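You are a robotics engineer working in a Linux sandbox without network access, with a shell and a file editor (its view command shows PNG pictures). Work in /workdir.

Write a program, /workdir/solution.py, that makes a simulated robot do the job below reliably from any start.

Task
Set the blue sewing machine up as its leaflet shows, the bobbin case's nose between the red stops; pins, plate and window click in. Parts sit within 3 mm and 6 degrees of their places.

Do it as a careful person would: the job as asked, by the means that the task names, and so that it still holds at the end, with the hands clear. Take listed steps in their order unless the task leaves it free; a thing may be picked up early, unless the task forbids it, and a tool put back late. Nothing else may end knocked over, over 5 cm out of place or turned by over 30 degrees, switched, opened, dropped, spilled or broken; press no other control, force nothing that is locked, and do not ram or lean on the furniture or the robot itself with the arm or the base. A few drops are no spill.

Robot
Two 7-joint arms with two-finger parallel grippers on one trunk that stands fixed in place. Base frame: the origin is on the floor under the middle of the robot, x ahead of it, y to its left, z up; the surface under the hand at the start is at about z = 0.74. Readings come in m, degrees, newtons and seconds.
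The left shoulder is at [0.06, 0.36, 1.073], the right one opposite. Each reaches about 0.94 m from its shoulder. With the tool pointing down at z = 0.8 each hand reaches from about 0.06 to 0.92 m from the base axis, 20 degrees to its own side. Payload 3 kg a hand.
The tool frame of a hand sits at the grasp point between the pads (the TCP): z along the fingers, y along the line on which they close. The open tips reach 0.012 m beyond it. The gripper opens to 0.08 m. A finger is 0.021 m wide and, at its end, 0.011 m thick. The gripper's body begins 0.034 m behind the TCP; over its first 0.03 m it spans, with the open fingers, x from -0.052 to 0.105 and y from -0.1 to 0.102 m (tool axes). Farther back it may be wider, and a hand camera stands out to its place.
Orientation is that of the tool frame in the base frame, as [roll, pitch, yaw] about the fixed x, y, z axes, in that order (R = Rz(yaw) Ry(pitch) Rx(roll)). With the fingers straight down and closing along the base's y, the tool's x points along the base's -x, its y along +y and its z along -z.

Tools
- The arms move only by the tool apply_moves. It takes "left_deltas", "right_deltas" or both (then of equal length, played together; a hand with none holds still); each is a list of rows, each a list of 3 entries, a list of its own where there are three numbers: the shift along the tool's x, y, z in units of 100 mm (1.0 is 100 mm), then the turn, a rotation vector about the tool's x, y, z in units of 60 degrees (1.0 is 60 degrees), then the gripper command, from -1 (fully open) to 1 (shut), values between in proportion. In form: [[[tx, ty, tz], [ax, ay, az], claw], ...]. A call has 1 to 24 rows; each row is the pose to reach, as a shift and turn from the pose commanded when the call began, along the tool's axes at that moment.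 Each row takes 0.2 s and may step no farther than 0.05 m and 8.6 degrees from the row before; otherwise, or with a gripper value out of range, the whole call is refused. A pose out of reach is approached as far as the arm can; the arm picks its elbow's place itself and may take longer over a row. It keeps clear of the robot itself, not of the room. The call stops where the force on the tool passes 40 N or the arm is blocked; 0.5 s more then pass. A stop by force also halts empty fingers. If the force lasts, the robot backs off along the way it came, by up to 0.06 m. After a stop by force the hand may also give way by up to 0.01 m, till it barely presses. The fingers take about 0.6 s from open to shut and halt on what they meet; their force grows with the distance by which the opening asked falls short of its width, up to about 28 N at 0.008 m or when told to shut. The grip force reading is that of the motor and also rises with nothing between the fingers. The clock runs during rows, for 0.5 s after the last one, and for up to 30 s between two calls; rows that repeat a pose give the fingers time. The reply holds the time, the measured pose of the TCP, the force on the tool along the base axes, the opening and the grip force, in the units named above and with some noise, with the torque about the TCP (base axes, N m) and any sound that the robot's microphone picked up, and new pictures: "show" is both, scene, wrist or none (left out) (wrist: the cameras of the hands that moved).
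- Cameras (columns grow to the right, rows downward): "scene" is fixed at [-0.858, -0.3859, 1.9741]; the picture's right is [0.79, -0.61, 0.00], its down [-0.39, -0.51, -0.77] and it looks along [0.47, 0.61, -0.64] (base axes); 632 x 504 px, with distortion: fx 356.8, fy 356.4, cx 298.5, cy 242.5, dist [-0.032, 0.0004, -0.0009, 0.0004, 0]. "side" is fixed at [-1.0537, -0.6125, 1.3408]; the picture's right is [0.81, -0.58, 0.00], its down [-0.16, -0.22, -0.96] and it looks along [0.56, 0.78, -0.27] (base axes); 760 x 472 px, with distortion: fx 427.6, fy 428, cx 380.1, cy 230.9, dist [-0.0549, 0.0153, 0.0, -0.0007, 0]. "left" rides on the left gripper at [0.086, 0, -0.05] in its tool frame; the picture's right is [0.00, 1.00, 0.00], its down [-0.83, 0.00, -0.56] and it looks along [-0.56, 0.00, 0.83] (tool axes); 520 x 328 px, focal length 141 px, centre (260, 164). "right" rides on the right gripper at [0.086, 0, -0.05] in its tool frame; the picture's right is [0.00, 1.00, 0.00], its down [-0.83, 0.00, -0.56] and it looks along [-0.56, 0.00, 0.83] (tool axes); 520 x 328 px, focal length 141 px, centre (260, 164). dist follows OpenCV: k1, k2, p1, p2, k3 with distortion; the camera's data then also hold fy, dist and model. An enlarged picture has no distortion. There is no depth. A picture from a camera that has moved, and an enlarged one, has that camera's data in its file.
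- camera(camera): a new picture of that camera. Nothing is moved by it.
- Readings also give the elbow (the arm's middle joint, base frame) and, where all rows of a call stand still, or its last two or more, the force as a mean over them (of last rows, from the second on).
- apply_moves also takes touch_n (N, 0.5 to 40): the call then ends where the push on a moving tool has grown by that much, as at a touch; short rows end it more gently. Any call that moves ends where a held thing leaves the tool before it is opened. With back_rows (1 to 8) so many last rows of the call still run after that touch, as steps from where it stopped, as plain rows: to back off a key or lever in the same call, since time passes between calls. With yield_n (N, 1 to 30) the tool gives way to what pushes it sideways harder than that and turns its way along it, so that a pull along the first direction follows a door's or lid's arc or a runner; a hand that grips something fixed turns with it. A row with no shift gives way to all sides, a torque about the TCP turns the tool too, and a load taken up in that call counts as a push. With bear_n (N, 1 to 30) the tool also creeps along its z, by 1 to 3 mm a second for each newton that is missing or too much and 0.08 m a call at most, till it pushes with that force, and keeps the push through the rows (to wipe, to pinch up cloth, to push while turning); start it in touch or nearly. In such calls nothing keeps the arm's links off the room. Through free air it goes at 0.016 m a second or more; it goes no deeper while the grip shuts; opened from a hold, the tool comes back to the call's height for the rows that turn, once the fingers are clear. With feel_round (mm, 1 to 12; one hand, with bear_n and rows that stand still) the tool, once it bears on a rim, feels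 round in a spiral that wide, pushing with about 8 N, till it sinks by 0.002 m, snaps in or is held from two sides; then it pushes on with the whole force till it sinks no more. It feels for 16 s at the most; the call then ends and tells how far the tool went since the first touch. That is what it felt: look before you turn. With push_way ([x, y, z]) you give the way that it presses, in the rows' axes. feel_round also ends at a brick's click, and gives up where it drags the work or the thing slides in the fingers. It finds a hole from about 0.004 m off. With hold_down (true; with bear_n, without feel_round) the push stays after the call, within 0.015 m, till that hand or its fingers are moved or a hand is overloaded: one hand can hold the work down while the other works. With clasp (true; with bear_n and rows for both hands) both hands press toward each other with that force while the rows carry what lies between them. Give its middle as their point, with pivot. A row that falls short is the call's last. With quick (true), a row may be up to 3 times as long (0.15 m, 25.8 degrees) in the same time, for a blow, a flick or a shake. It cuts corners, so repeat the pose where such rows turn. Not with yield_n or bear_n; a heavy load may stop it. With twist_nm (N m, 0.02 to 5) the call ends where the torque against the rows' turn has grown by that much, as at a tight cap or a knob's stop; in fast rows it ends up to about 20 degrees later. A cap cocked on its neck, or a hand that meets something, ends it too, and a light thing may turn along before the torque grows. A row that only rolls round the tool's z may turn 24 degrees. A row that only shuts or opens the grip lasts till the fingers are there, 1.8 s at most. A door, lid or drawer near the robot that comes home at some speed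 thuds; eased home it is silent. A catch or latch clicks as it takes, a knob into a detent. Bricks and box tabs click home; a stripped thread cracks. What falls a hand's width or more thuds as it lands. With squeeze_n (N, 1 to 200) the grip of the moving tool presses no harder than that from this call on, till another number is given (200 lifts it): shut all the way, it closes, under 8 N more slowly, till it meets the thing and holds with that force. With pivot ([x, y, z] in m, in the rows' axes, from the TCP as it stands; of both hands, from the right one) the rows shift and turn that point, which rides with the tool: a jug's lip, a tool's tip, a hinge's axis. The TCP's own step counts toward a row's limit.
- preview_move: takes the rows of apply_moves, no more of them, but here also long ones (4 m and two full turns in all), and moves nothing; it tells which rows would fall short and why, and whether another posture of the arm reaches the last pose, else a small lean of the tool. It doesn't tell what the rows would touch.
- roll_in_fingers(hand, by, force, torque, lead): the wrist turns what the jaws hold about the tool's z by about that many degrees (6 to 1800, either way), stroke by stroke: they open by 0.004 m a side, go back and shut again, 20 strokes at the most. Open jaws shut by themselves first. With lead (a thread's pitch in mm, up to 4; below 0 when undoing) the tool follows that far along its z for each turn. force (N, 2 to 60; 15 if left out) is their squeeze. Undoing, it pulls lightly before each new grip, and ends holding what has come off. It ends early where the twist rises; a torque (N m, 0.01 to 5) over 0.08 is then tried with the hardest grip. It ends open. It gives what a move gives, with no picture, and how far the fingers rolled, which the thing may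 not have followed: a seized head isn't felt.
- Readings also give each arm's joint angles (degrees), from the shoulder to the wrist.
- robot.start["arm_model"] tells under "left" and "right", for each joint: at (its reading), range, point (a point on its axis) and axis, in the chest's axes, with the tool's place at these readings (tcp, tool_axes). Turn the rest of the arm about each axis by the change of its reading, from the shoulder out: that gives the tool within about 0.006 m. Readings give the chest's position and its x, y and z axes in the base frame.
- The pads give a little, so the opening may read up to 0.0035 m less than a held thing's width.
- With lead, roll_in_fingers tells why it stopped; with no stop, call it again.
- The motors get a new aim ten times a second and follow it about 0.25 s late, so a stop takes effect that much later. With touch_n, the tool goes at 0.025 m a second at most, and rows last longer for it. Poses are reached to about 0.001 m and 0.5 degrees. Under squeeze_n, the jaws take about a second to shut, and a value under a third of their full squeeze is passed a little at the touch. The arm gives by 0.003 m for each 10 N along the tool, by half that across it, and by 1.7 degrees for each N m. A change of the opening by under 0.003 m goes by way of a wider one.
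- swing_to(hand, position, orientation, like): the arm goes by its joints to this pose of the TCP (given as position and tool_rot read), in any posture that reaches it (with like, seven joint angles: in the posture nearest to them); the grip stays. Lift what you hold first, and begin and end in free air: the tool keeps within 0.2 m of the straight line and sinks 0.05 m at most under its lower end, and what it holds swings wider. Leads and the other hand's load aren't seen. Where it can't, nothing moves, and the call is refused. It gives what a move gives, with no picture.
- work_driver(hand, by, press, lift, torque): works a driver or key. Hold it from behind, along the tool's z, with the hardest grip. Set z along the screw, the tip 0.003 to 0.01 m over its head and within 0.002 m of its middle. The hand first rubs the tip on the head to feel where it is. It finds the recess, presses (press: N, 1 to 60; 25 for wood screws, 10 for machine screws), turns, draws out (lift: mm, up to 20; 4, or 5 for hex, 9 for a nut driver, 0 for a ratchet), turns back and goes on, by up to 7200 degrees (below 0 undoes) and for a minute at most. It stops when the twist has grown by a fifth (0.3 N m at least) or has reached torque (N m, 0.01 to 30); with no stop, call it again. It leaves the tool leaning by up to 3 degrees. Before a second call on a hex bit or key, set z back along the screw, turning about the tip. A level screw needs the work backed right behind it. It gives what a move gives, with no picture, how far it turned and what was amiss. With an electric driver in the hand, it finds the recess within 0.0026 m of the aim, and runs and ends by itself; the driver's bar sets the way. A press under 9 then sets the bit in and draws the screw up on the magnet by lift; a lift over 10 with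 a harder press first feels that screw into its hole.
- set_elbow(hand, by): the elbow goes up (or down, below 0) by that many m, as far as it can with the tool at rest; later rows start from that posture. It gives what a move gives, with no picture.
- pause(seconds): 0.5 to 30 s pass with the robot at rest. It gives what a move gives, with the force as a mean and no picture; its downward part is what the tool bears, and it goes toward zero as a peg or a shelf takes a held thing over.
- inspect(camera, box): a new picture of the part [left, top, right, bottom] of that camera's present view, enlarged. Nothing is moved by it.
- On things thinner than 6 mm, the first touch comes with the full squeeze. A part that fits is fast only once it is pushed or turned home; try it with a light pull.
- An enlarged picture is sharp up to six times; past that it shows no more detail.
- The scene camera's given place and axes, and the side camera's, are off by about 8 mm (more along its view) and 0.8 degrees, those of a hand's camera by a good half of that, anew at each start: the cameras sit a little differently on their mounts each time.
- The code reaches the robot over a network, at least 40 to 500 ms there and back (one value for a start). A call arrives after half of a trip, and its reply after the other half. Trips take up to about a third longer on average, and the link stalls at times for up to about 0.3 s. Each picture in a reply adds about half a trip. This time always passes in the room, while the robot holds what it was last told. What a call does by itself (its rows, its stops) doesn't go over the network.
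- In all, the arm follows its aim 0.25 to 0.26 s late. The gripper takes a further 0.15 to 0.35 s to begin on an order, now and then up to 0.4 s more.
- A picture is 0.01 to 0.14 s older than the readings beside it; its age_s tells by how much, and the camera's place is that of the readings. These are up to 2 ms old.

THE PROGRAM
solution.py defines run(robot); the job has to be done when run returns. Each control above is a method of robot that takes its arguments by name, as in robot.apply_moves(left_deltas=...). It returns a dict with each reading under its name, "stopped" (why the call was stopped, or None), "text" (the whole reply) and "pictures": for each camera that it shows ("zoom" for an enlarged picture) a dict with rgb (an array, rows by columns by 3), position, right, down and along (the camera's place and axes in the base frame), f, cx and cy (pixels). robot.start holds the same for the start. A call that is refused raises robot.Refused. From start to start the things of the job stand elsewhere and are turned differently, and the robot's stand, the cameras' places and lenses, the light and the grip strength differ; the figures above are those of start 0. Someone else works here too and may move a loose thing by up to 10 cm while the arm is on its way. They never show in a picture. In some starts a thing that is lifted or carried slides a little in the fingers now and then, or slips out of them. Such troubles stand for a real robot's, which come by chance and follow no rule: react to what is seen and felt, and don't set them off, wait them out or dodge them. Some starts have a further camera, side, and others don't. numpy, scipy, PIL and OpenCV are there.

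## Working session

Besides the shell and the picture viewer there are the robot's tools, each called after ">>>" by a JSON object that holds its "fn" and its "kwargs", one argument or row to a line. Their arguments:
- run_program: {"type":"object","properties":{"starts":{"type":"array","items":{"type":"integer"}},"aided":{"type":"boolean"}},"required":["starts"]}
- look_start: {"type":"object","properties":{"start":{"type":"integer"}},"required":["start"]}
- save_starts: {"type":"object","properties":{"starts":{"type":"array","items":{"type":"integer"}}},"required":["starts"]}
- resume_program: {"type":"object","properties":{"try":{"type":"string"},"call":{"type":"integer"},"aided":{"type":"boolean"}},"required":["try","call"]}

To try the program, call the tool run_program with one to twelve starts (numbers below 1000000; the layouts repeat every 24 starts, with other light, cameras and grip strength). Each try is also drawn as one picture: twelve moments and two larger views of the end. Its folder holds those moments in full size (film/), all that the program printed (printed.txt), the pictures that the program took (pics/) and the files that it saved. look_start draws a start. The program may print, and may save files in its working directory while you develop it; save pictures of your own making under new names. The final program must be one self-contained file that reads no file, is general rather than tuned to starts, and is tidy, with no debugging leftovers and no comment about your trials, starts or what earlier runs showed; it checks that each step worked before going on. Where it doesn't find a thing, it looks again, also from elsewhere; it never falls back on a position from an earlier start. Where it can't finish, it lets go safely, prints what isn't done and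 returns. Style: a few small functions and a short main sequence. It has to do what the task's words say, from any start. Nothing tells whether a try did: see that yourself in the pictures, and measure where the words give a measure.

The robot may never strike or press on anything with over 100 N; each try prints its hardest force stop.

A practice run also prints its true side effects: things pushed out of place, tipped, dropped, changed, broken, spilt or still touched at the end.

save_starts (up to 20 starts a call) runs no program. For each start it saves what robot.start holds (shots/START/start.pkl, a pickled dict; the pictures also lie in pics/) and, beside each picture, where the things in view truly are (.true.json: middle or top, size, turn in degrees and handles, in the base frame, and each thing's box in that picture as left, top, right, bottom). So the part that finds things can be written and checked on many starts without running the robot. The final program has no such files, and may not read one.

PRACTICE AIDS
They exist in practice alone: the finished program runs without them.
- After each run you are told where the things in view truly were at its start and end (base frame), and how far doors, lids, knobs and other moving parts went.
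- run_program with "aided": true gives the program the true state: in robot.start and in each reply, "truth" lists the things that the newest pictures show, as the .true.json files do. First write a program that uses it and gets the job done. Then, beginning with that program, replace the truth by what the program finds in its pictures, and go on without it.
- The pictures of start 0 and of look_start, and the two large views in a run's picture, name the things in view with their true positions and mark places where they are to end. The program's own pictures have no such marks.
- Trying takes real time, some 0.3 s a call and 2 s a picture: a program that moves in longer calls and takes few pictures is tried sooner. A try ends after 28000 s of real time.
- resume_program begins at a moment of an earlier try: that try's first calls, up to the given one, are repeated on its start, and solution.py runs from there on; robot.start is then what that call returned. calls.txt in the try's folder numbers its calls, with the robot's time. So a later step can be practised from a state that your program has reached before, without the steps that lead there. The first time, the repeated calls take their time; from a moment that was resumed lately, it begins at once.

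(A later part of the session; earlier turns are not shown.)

```bash
cd /workdir && ls && wc -l src/*.py && cat src/a_geo.py src/b_shapes.py src/c_vision.py
```

```text
__pycache__
build.sh
cal0.py
cal1.py
ck
d1.py
d2.py
d3.py
dbg.py
devlog.py
dr.sh
drop.py
e1.py
e2.py
e3.py
e4.py
e5.py
e6.py
ed.py
f.out
fake.out
fake.py
layouts.pkl
lg.sh
lib0.py
m1.py
m2.py
m3.py
m4.py
m5.py
mL0.npy
mR0.npy
main.py
mounts010.pkl
ov.py
peek.py
pics
probe.py
reg.py
runs
sheet.py
shots
show.py
sim.py
sm.sh
solution.py
src
src_037
start0
t1.py
t10.py
t11.py
t12.py
t13.py
t14.pkl
t14.py
t15.py
t16.py
t17.py
t18.py
t19.py
t2.py
t20.py
t21.py
t22.py
t23.py
t24.py
t25.py
t26.py
t27.py
t28.py
t29.py
t3.py
t30.py
t31.py
t32.py
t33.py
t4.py
t40.py
t41.py
t42.py
t43.py
t44.py
t45.py
t5.py
t6.py
t7.py
t8.py
t9.py
tab.py
v
vis0.py
  119 src/a_geo.py
  191 src/b_shapes.py
  211 src/c_vision.py
  211 src/d_arm.py
  189 src/e_find.py
  348 src/f_handle.py
  102 src/g_steps.py
   65 src/h_main.py
 1436 total
"""Sets the blue sewing machine up as its leaflet shows.

Lengths are in mm and angles in degrees; poses are 4 x 4 matrices in the base frame.
The left hand fits the parts of the bed, the right hand those of the top. Everything is found by
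matching the outlines of the things' shapes to pictures from the hand cameras.
"""
from dataclasses import dataclass, field, replace
from functools import cached_property
from itertools import islice, product

import cv2
import numpy as np
from numpy.linalg import inv, norm
from scipy.ndimage import map_coordinates
from scipy.optimize import differential_evolution, least_squares
from scipy.spatial.transform import Rotation


class Trouble(Exception):
    """A step did not work."""


# ---------------------------------------------------------------- poses and solids

def turn(vector):
    return cv2.Rodrigues(np.radians(np.array(vector, float)))[0]


def frame(xyz=(0, 0, 0), yaw=0, pitch=0, roll=0):
    pose = np.eye(4)
    pose[:3, :3] = turn((0, 0, yaw)) @ turn((0, pitch, 0)) @ turn((roll, 0, 0))
    pose[:3, 3] = xyz
    return pose


def turn_vector(pose):
    return Rotation.from_matrix(pose[:3, :3]).as_rotvec(degrees=True)


def tool(xyz, yaw=0, tilt=0):
    """Pose of a hand whose fingers point down, tipped forward by tilt and then turned by yaw."""
    return frame(xyz, yaw, -tilt) @ np.diag([-1.0, 1.0, -1.0, 1.0])


def moved(pose, shift, spin=(0, 0, 0)):
    """The pose shifted along, and turned on the spot about, the base axes."""
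    result = np.eye(4)
    result[:3, :3], result[:3, 3] = turn(spin) @ pose[:3, :3], pose[:3, 3] + shift
    return result


def raised(pose, height):
    return moved(pose, (0, 0, height))


def at(pose, points):
    return np.asarray(points, float) @ pose[:3, :3].T + pose[:3, 3]


def heading(pose):
    return np.degrees(np.arctan2(pose[1, 0], pose[0, 0]))


def is_lying(pose):
    return abs(pose[2, 2]) < 0.5


def unit(vectors):
    return vectors / (norm(vectors, axis=-1, keepdims=True) + 1e-9)


def box(x0, x1, y0, y1, z0, z1):
    """A solid is its middle, its half sizes and whether it is round."""
    return (x0 + x1) / 2, (y0 + y1) / 2, (z0 + z1) / 2, (x1 - x0) / 2, (y1 - y0) / 2, (z1 - z0) / 2, 0


def cylinder(r, z0, z1, x=0, y=0):
    return x, y, (z0 + z1) / 2, r, r, (z1 - z0) / 2, 1


def distance(solids, points):
    """Signed distance of each point from the nearest of the solids."""
    nearest = np.full(points.shape[:-1], np.inf)
    for *middle, a, b, c, is_round in solids:
        x, y, z = np.moveaxis(abs(points - middle), -1, 0)
        gaps = np.array([np.hypot(x, y) - a, z - c] if is_round else [x - a, y - b, z - c])
        nearest = np.minimum(nearest, norm(np.maximum(gaps, 0), axis=0) + np.minimum(gaps.max(0), 0))
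    return nearest


def skin(solids, spacing=13):
    """Points spread over the surfaces of the solids."""
    points = [np.empty((0, 3))]
    for *middle, a, b, c, is_round in solids:
        grid = np.array(list(product(*(np.linspace(-1, 1, int(2 * h / spacing) + 2) for h in (a, b, c)))))
        grid = grid[abs(grid).max(1) == 1]
        if is_round:
            grid[:, :2] = unit(grid[:, :2]) * abs(grid[:, :2]).max(1, keepdims=True)
        points.append(middle + grid * (a, b, c))
    return np.vstack(points)


def ring(r, z, x=0, y=0, count=40):
    """An edge is rows of a point and the edge's direction there."""
    angle = np.arange(count) * 2 * np.pi / count
    cos, sin, zero = np.cos(angle), np.sin(angle), np.zeros(count)
    return np.c_[x + r * cos, y + r * sin, z + zero, -sin, cos, zero]


def line(start, end, count=12):
    way = np.subtract(end, start)
    return np.c_[start + np.linspace(0.12, 0.88, count)[:, None] * way, np.tile(unit(way), (count, 1))]


def rim(x0, x1, y0, y1, z, count=12):
    corners = [(x0, y0, z), (x1, y0, z), (x1, y1, z), (x0, y1, z)]
    return np.vstack([line(corners[i - 1], corners[i], count) for i in range(4)])


# ---------------------------------------------------------------- the things' shapes

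@dataclass(eq=False)
class Shape:
    """A thing in its own axes, with the origin under its middle."""
    solids: list
    edges: list = field(default_factory=list)     # edges that show from above
    colours: list = field(default_factory=list)   # (colour, points that have it)
    flanks: list = field(default_factory=list)    # round walls: (radius, height, radius, height)
    period: int = 0                               # the turn after which it looks the same; 0 if round
    level: float = 0                              # how high above the table it is laid out
    pointer: object = None                        # rates a turn by a picture, where the outline tells it poorly
    lying: tuple = ()                             # fallen over: its axis' height at the foot, its slope, its colour

    @property
    def height(self):
        return max(solid[2] + solid[5] for solid in self.solids)

    @property
    def radius(self):
        return max(max(abs(x) + a, abs(y) + b) for x, y, _, a, b, _, _ in self.solids)

    @cached_property
    def points(self):
        return skin(self.solids)

    @property
    def postures(self):
        """The ways it can rest on a level surface, as poses."""
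        fallen = self.lying and [frame((-self.height / 2, 0, self.lying[0]), pitch=90 + self.lying[1])]
        return [np.eye(4), *fallen]

    def middle(self, pose):
        return at(pose, (0, 0, self.height / 2))

    def sole(self, pose):
        """The point of the surface under it."""
        return np.r_[self.middle(pose)[:2], pose[2, 3] - (self.lying[0] if is_lying(pose) else 0)]

    def turned(self, pose, yaw):
        """The pose turned about the vertical through the middle."""
        return frame(self.middle(pose), yaw) @ frame(-self.middle(pose)) @ pose

    def colours_at(self, pose):
        axis = line((0, 0, 0), (0, 0, self.height), 8)[:, :3]
        return [(self.lying[2], axis)] if self.lying and is_lying(pose) else self.colours

    @cached_property
    def slender_points(self):
        """Points on the parts that could pass between the points of another shape."""
        return skin([solid for solid in self.solids if max(solid[3:5]) < 8], 6)


def dots(r, z, x=0, y=0):
    return ring(r, z, x, y, 8)[:, :3]


def bobbin_shape(filling):
    return Shape([cylinder(10.2, 0, 11.7)],
                 [ring(10.15, 11.6), ring(8.6, 11.6, count=20), ring(4.8, 11.6, count=12), ring(3, 11.5, count=12)],
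                 [("grey", dots(9.5, 11.7)), (filling, ring(6.8, 11.2, count=17)[:, :3])])


def red_nose(view, pose):
    """How well the red mark on the bobbin case's nose lies along the pose's x axis."""
    r, g, _ = view.patch(pose, np.arange(18, 25), np.arange(-2.4, 2.5, 0.2), 11.5)
    return (r - g).mean()


def rib_lines(view, pose):
    """How sharply the faint edges of the window's rib run along the pose's y axis."""
    return (np.diff(view.patch(pose, np.arange(-8, 8, 0.4), np.arange(-9, 10), 6).mean(2)) ** 2).sum()


TABLE, TRAY_LEVEL = 740, 13
TABLE_EDGE = -200     # from the machine's middle
HOOK = Shape([cylinder(21, 0, 11)], [ring(20.95, 10.7), ring(15.3, 10.4), ring(20.8, 0.2)],
             [("grey", dots(18, 11)), ("grey", dots(5, 3))], [(21, 3, 21, 10)])
CASE = Shape([cylinder(15, 0, 11.5), box(14, 26, -3, 3, 7, 11.5)],
             [ring(14.93, 11.5)[2:-1], ring(10.85, 11.5), ring(14.8, 0.3)],
             [("dark", dots(13, 11.5)), ("red", dots(1, 11.5, 21))], [(15, 3, 15, 11)], 360, pointer=red_nose)
WOUND_BOBBIN, BARE_BOBBIN = bobbin_shape("teal"), bobbin_shape("grey")
PLATE = Shape([box(-26.5, 26.5, -41, 41, 0, 5)],
              [ring(17.66, 4.9), ring(13.85, 2.4), rim(-26.5, 26.5, -41, 41, 4.8)],
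              [("grey", dots(22, 5)), ("grey", dots(5, 5, 0, 32)), ("grey", dots(5, 5, 0, -32))],
              period=180, level=TRAY_LEVEL)
WINDOW = Shape([cylinder(17, 0, 2.5), box(-3, 3, -11, 11, 0, 10)],
               [ring(16.93, 2.4), ring(16.93, 0.2)], [("blue", dots(13, 2.5))],
               period=180, level=TRAY_LEVEL, pointer=rib_lines)
ATTACHMENT = Shape([box(-21, 21, -78, 78, 0, 52)], [rim(-21.15, 21.15, -77.9, 77.9, 52, 20)],
                   [("blue", rim(-15, 15, -70, 70, 52, 4)[:, :3])], period=180)
PIN = Shape([cylinder(4.5, 0, 17.3), cylinder(2.85, 0, 94)],
            [ring(4.3, 17.4, count=24), ring(4.1, 0.7, count=24), ring(1.8, 94.4, count=16)],
            [("grey", dots(0.5, 93))], [(2.85, 15, 2.85, 98), (4.5, 0, 4.5, 17)], lying=(4.9, 1.3, "grey"))
FELT = Shape([cylinder(23, 0, 4)], [ring(22.98, 3.8), ring(22.98, 1), ring(3.72, 3.8, count=24)],
             [("red", dots(19, 4)), ("red", dots(8, 4))], level=TRAY_LEVEL)
SPOOL = Shape([cylinder(14.5, 53.4, 56.2), cylinder(13.4, 0, 56), cylinder(14.5, 0.6, 3)],
              [ring(14.53, 56.2), ring(3.44, 56.2, count=20), ring(14.53, 53.4), ring(14.53, 0.6)],
              [("light", dots(9, 56.2))], [(13.4, 5, 13.4, 50)], lying=(14.5, 0, "yellow"))
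CONE = Shape([cylinder(12.5, 0, 95.6), cylinder(14.3, 0, 85), cylinder(17, 0, 44), cylinder(20, 0, 4)],
             [ring(12.5, 95.6), ring(8.34, 95.6), ring(20, 0)], [("yellow", dots(10.4, 95.6))],
             [(19.4, 8, 14.7, 80)], lying=(20.1, 4, "teal"))
HOLDER = Shape([cylinder(16.6, 0, 3.5), cylinder(7.5, 0, 13)],
               [ring(16.65, 3.5), ring(7.52, 13, count=24), ring(3.84, 13, count=12)],
               [("dark", dots(14, 3.5)), ("dark", dots(5.5, 13))])
TRAY = Shape([box(-35, 35, -160, 160, 0, 8)])
PIN_BLOCK = Shape([box(-22, 22, -50, 50, 0, 22)],
                  [rim(-22, 22, -49.5, 49.5, 21.5), ring(5, 22, 0, 27.5, 12), ring(5, 22, 0, -27.5, 12)],
                  [("wood", rim(-17, 17, -45, 45, 22, 4)[:, :3])], period=180)

# The machine's x axis points to its back and its y axis to its needle end.
WELL, PEGS, WINDER = (-18, 105), (-72.5, 75.3), (39.2, -128)
LEFT_HOLE, RIGHT_HOLE = (52, 20), (52, -60)
BASE_TOP, WELL_FLOOR, LEDGE, BED_TOP, MACHINE_TOP = 18.3, 47.4, 67.3, 72, 240
MACHINE_SOLIDS = [
    box(-97, 97, -166, 166, 0, BASE_TOP), box(-97, 97, -166, -9, 0, BED_TOP),              # base
    box(-50, -45, -9, 160, 0, BED_TOP), box(9, 75, -9, 160, 0, BED_TOP),                   # bed around the well
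    box(-50, 9, -9, 63.4, 0, BED_TOP), box(-50, 9, 146.6, 160, 0, BED_TOP),
    box(-50, 9, 60, 67, 0, LEDGE), box(-50, 9, 143, 150, 0, LEDGE),
    box(15, 85, -162, -45, 0, 230), box(15, 85, 78, 163, 125, 230),                        # pillar, head
    box(14, 86, -165, 167, 190, MACHINE_TOP), box(16, 50, 94, 114, 70, 125),               # arm, needle
    box(-12, 15, -140, -84, 107, 163), box(10, 90, -190, -160, 145, 225),                  # dial, handwheel
    box(4, 15, 102, 108, 195, 215), cylinder(6, 230, 254, 45, 105),                        # thread guides
    cylinder(3, 230, 258, *WINDER), cylinder(5, 230, 253, 38, -147)]                       # winder, its stop
MACHINE = Shape(MACHINE_SOLIDS,
                [rim(14, 86, -165, 167, MACHINE_TOP - 1, 16), rim(-45, 9, 63.4, 146.6, BED_TOP, 6),
                 line((-50, -9, BED_TOP), (-50, 160, BED_TOP)), line((-50, -9, BED_TOP), (15, -9, BED_TOP), 6),
                 line((-97, -166, BED_TOP), (-97, -9, BED_TOP)), line((-97, -9, BASE_TOP), (-97, 166, BASE_TOP))],
                [("blue", rim(-85, -30, -150, -25, BED_TOP, 4)[:, :3]), ("dark", dots(12, BED_TOP, *WELL)),
                 ("blue", line((-85, 0, BASE_TOP), (-85, 160, BASE_TOP))[:, :3]),
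                 ("light", rim(-40, 0, 5, 50, BED_TOP, 3)[:, :3])], period=360)
MACHINE_HOLES = Shape(MACHINE_SOLIDS, [ring(4.79, MACHINE_TOP, *LEFT_HOLE), ring(4.79, MACHINE_TOP, *RIGHT_HOLE)],
                      period=360)
UNKNOWN = Shape([box(-200, 280, 170, 650, 0, 102)])     # where parts may stand before they have been seen
LEAFLET = Shape([box(280, 380, 210, 590, 0, 270)])

BODY = [box(-32, 32, -102, 102, -125, -34), cylinder(44, -170, -112),
        box(-39, -33, -70, 70, -84, -38), box(-46, -40, -45, 45, -84, -42), box(-52, -47, -22, 22, -84, -44),
        box(72, 108, -22, 22, -86, -50), box(25, 80, -8, 8, -98, -72)]


def fingers(opening):
    """Points on the two tapering fingers."""
    return np.array([(x, side * (opening / 2 + share * min(26, 18.3 - 0.32 * z)), z) for x, side, share, z
                     in product((-10.5, 0, 10.5), (-1, 1), (0, 0.5, 1), (12, 7, 2, -4, -14, -24, -34))])


@dataclass
class Hold:
    """How a thing is held. A way to do so is a yaw, a tilt and an offset of the hand."""
    width: float
    height: float                 # of the fingers' lowest corner above the thing's bottom
    tilts: tuple                  # the best first; below 0 the camera is on the upper side
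    yaws: tuple = tuple(range(0, 360, 15))
    offsets: tuple = ((0, 0, 0),)     # of the tips: beyond and beside the thing's middle, and above that height
    gap: float = 5                # between each open finger and the thing
    edge: float = 6               # how far toward the tips' lower edge a tilted hand holds it
    roll: float = 0               # how far the line on which the fingers close is from level

    def grip(self, yaw, tilt, offset=(0, 0, 0)):
        """The thing's pose in the tool's axes."""
        edge = self.edge * np.clip(tilt / 24, -1, 1)
        height = self.height + (10.5 - abs(edge)) * abs(np.sin(np.radians(tilt)))
        place = (offset[0] if tilt >= 0 else -offset[0], offset[1], offset[2] + height)
        return inv(frame(yaw=yaw) @ frame(place, roll=self.roll) @ tool(0, 0, tilt) @ frame((-edge, 0, -12)))

    def slanted(self, top, yaws, tilt, roll):
        """A hold near the thing's top: one finger tip is on its wall, the other pad on its upper edge."""
        sin, cos = abs(np.sin(np.radians(roll))), np.cos(np.radians(roll))
        depth = (min(top - self.height, 14) + self.width * sin) / cos
        width = self.width * cos + depth * sin
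        shift = 4 * (tilt / 90) ** 2, np.sign(roll) * (width * cos - self.width) / 2, 0
        return replace(self, width=width, height=top - depth + width * sin / 2, tilts=(tilt,), yaws=yaws, roll=roll,
                       offsets=(tuple(np.add(self.offsets[0], shift)),))


@dataclass(eq=False)
class Thing:
    name: str
    shape: Shape
    pose: np.ndarray = None       # None while its place is not known
    misses: int = 0               # how often the fingers failed to get it

    @property
    def middle(self):
        return self.shape.middle(self.pose)

    def distance(self, points):
        return distance(self.shape.solids, at(inv(self.pose), points))


# ---------------------------------------------------------------- vision

CAMERA = frame((86, 0, -50), 90, 0, -34.25)     # in the tool's axes


class View:
    """A picture from a hand at that pose. mount is the camera's shift and turn from its stated place."""

    def __init__(self, picture, hand, mount):
        self.hand = hand
        self.focal, self.middle = picture["f"], np.array([picture["cx"], picture["cy"]]) - 0.5
        self.rgb = cv2.GaussianBlur(picture["rgb"].astype(np.float32), (0, 0), 0.8)
        self.size = np.array(self.rgb.shape[1::-1])
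        self.remount(mount)

    def remount(self, mount):
        self.pose = self.hand @ CAMERA @ moved(np.eye(4), mount[:3], mount[3:])
        self.eye = self.pose[:3, 3]

    def project(self, points):
        seen = (points - self.eye) @ self.pose[:3, :3]
        return self.middle + self.focal * seen[..., :2] / np.maximum(seen[..., 2:], 1)

    def scale(self, point):
        """Pixels per mm at a point."""
        return self.focal / max((point - self.eye) @ self.pose[:3, 2], 20)

    def inside(self, pixels):
        return ((pixels > 2) & (pixels < self.size - 3)).all(-1)

    def read(self, image, points, shifts):
        """The image's value at each of the points after each of the shifts; zero outside the picture."""
        start, shifts = np.float32((points - self.eye) @ self.pose[:3, :3]), np.float32(shifts @ self.pose[:3, :3])
        zoom = self.focal / np.maximum(start[:, 2] + shifts[:, 2:], 1)
        column, row = (np.clip((start[:, k] + shifts[:, k, None]) * zoom + float(self.middle[k] + 1.5),
                               0, int(self.size[k] + 1)).astype(np.int32) for k in (0, 1))
        return np.pad(image, 1)[row, column]

    def patch(self, pose, xs, ys, z):
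        """The logarithms of red, green and blue on a level grid in the pose's axes."""
        pixels = self.project(at(pose, [[(x, y, z) for y in ys] for x in xs]))
        return self.shades(pixels)

    def shades(self, pixels):
        rows_columns = [pixels[..., 1], pixels[..., 0]]
        return np.log([12 + map_coordinates(self.rgb[..., k], rows_columns, order=1, mode="nearest") for k in range(3)])

    def normals(self, points, directions):
        along = unit(self.project(points + 0.1 * directions) - self.project(points))
        return along[..., ::-1] * (1, -1)

    @cached_property
    def colours(self):
        """Masks of the pixels of each colour, taking the greyest part of the picture for white balance."""
        logs = np.log(self.rgb + 6)
        sample = logs[::4, ::4].reshape(-1, 3)
        grey = sample[(np.ptp(sample, axis=1) < 0.25) & (sample[:, 1] > 3.7)]
        r, g, b = np.moveaxis(logs - (np.median(grey, 0) if len(grey) > 50 else 4.7), -1, 0)
        plain = (abs(r - g) < 0.2) & (abs(b - g) < 0.2)
        return {"red": r - g > 0.6, "teal": g - r > 0.2, "yellow": g - b > 0.6, "blue": b - r > 0.17,
                "wood": (r - g > 0.15) & (r - g < 0.6) & (g - b > 0.2), "dark": (g < -0.35) & (r - g < 0.4),
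                "grey": plain & (g > -0.75), "light": plain & (g > -0.25)}

    def grain(self, blur):
        """Direction of the edges as a complex image of doubled angles, near 1 in size on any clear edge."""
        logs = cv2.GaussianBlur(np.log(self.rgb + 12), (0, 0), 0.6 * blur)
        slope = ((cv2.Sobel(logs, -1, 1, 0) + 1j * cv2.Sobel(logs, -1, 0, 1)) ** 2).sum(2)
        return slope / (abs(slope) + 12 * np.median(abs(slope)) + 1e-6)

    def edges_near(self, points, directions, reach):
        """The strongest edge within reach of each point: its pixel, its normal and whether there is one."""
        pixels, normals = self.project(points), self.normals(points, directions)
        span = max(2.0, reach * self.scale(points.mean(0)))
        steps = np.arange(-span - 1, span + 1.01, 0.5)
        across = pixels[:, None] + steps[:, None] * normals[:, None]
        strip = across + np.multiply.outer((-1.5, 0, 1.5), normals[:, None, ::-1] * (1, -1))
        shades = self.shades(strip).mean(1)
        slope = norm(shades[..., 2:] - shades[..., :-2], axis=0)
        peak = np.clip(slope.argmax(1), 1, slope.shape[1] - 2)
        before, top, after = (slope[np.arange(len(points)), peak + k] for k in (-1, 0, 1))
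        offset = steps[peak + 1] + 0.25 * np.clip((before - after) / (before - 2 * top + after - 1e-9), -2, 2)
        found = (top > 0.03) & (top >= before) & (top >= after) & self.inside(pixels)
        return pixels + offset[:, None] * normals, normals, found


def unhidden(points, eye, things):
    """Which of the points no thing hides from the eye."""
    rays = points[:, None] + np.geomspace(1.5, 200, 30)[:, None] * unit(eye - points)[:, None]
    rays = np.where((norm(rays - points[:, None], axis=2) < norm(eye - points, axis=1)[:, None])[..., None], rays, eye)
    return np.all([thing.distance(rays).min(1) > -0.4 for thing in things], axis=0)


def outline(view, shape, pose, others=()):
    """The edges of a shape at that pose that the view shows, in the shape's own axes."""
    x, y, z = at(inv(pose), view.eye)
    edges = list(shape.edges)
    for (r0, z0, r1, z1), side in product(shape.flanks, (-1, 1)):
        angle = np.arctan2(y, x) + side * np.arccos(min(1, r0 / np.hypot(x, y)))
        out = np.array([np.cos(angle), np.sin(angle)])
        length = (z1 - z0) * max(0, np.hypot(x, y) - r0) / norm((x, y, z - (z0 + z1) / 2))
        edges.append(line((*r0 * out, z0), (*r1 * out, z1), int(min(length / 1.2, 30))))
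    edges = np.vstack(edges)
    return edges[unhidden(at(pose, edges[:, :3]), view.eye, [Thing("", shape, pose), *others])]


def search(view, shape, centre, spans, yaws=(0,), step=1.5, count=3, others=(), axes=np.eye(4)):
    """The best few poses for the shape on a grid of shifts (spans, along the axes) and turns from centre."""
    grid = np.stack(np.meshgrid(*(np.arange(-(s // step), s // step + 1) * step for s in spans)), -1)
    grid = grid.reshape(-1, 3) @ axes[:3, :3].T
    grain = view.grain(max(1.0, 0.6 * step * view.scale(centre[:3, 3])))
    masks = [(view.colours[name], points) for name, points in shape.colours_at(centre)]
    found = np.empty((0, 5))
    for yaw in yaws:
        pose, shifts, tint = shape.turned(centre, yaw), grid, np.ones(len(grid))
        for mask, points in masks:
            tint = tint * np.minimum(1, 3 * view.read(mask, at(pose, points), shifts).mean(1))
            shifts, tint = shifts[tint > 0.5], tint[tint > 0.5]
        if len(shifts):
            pose, shifts = moved(pose, np.median(shifts, 0)), shifts - np.median(shifts, 0)
            edges = outline(view, shape, pose, others)
            for some, keep in ((edges[::5], 3000), (edges, 300)) if len(edges) else ():
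                points = at(pose, some[:, :3])
                normals = view.normals(points, some[:, 3:] @ pose[:3, :3].T) @ (1, -1j)
                score = (view.read(grain, points, shifts) @ normals ** 2).real * tint / len(some)
                best = np.argsort(-score)[:keep]
                shifts, tint, score = shifts[best], tint[best], score[best]
            if len(edges):
                found = np.r_[found, np.c_[score, shape.middle(pose) + shifts, np.full(len(score), yaw)]]
    poses = []
    while len(found) and len(poses) < count:
        _, *place, yaw = found[found[:, 0].argmax()]
        poses.append(moved(shape.turned(centre, yaw), place - shape.middle(centre)))
        found = found[norm(found[:, 1:4] - place, axis=1) > 4 * step]
    return poses


def match(view, shape, pose, reach, others=()):
    """Ties the shape's outline to the picture's edges. Gives the misfit in mm as a function of the pose."""
    edges = outline(view, shape, pose, others)
    edges = edges[view.inside(view.project(at(pose, edges[:, :3])))]
    if len(edges) < 10:
        return lambda trial: np.full(10, 9.0)
    points = at(pose, edges[:, :3])
    pixels, normals, found = view.edges_near(points, edges[:, 3:] @ pose[:3, :3].T, reach)
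    scale = view.scale(points.mean(0))
    return lambda trial: np.where(found, ((view.project(at(trial, edges[:, :3])) - pixels) * normals).sum(1) / scale, 9)


def refine(views, shape, pose, slack, others=(), reaches=(1.5, 0.8, 0.6), axes=None):
    """Fits the pose to the views. slack: how far it may be off along and about the axes (0: held)."""
    axes = frame(shape.middle(pose)) if axes is None else axes
    within = inv(axes) @ pose

    def varied(change):
        change = change * slack
        return axes @ moved(np.eye(4), change[:3], change[3:]) @ within

    change = np.zeros(6)
    for reach in reaches:
        misfits = [match(view, shape, varied(change), reach, others) for view in views]
        change = least_squares(lambda c: np.concatenate([m(varied(c)) for m in misfits] + [0.3 * c]), change,
                               loss="cauchy", f_scale=0.2, max_nfev=25).x
    return varied(change)


def pointed(view, shape, pose, span):
    """The pose turned by up to span, to where the shape's pointer shows."""
    for span, step in ((span, 3), (3, 0.5)):
        turns = [pose @ frame(yaw=yaw) for yaw in np.arange(-span, span, step)]
        pose = max(turns, key=lambda turned: shape.pointer(view, turned))
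    return pose


def align(view, shape, pose, others=(), reaches=(1.5, 0.8, 0.6)):
    """Fits the place and turn of a thing that rests on something level."""
    has_turn = is_lying(pose) or shape.period > 0 and not shape.pointer
    pose = refine([view], shape, pose, (3, 3, 0, 0, 0, 5 * has_turn), others, reaches)
    return pointed(view, shape, pose, shape.period / 2) if shape.pointer else pose


def agreement(view, shape, pose, others=()):
    """How well the picture's edges run along the shape's outline, from 0 to 1."""
    edges = outline(view, shape, pose, others)
    points = at(pose, edges[:, :3])
    normals = view.normals(points, edges[:, 3:] @ pose[:3, :3].T) @ (1, -1j)
    grain = view.grain(max(1.0, 0.4 * view.scale(pose[:3, 3])))
    return (view.read(grain, points, np.zeros((1, 3)))[0] @ normals ** 2).real / max(len(edges), 15)


def fit_mount(views, shape, pose, span):
    """The camera mount and the shape's pose (known within span) that best explain all views, and how many do."""
    matches = []
    for view in views:
        for guess in search(view, shape, pose, (span, span, 0), (-2, -1, 0, 1, 2) if shape.period else (0,), count=1):
            guess = refine([view], shape, guess, (9, 9, 9, 0, 0, 3))
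            if agreement(view, shape, guess) > 0.65:
                matches.append((view, match(view, shape, guess, 0.6)))

    def misfit(x):
        for view in views:
            view.remount(x[:6])
        return np.concatenate([m(moved(pose, (*x[6:8], 0), (0, 0, x[8]))) for _, m in matches]
                              + [x[:6] / (8, 8, 8, 1, 1, 1)])

    x = np.zeros(9)
    for scale in (2, 0.2):
        x = least_squares(misfit, x, loss="cauchy", f_scale=scale).x
    print("  mount", len(matches), "of", len(views), np.median(abs(misfit(x))))
    return x[:6], moved(pose, (*x[6:8], 0), (0, 0, x[8])), len(matches)
```

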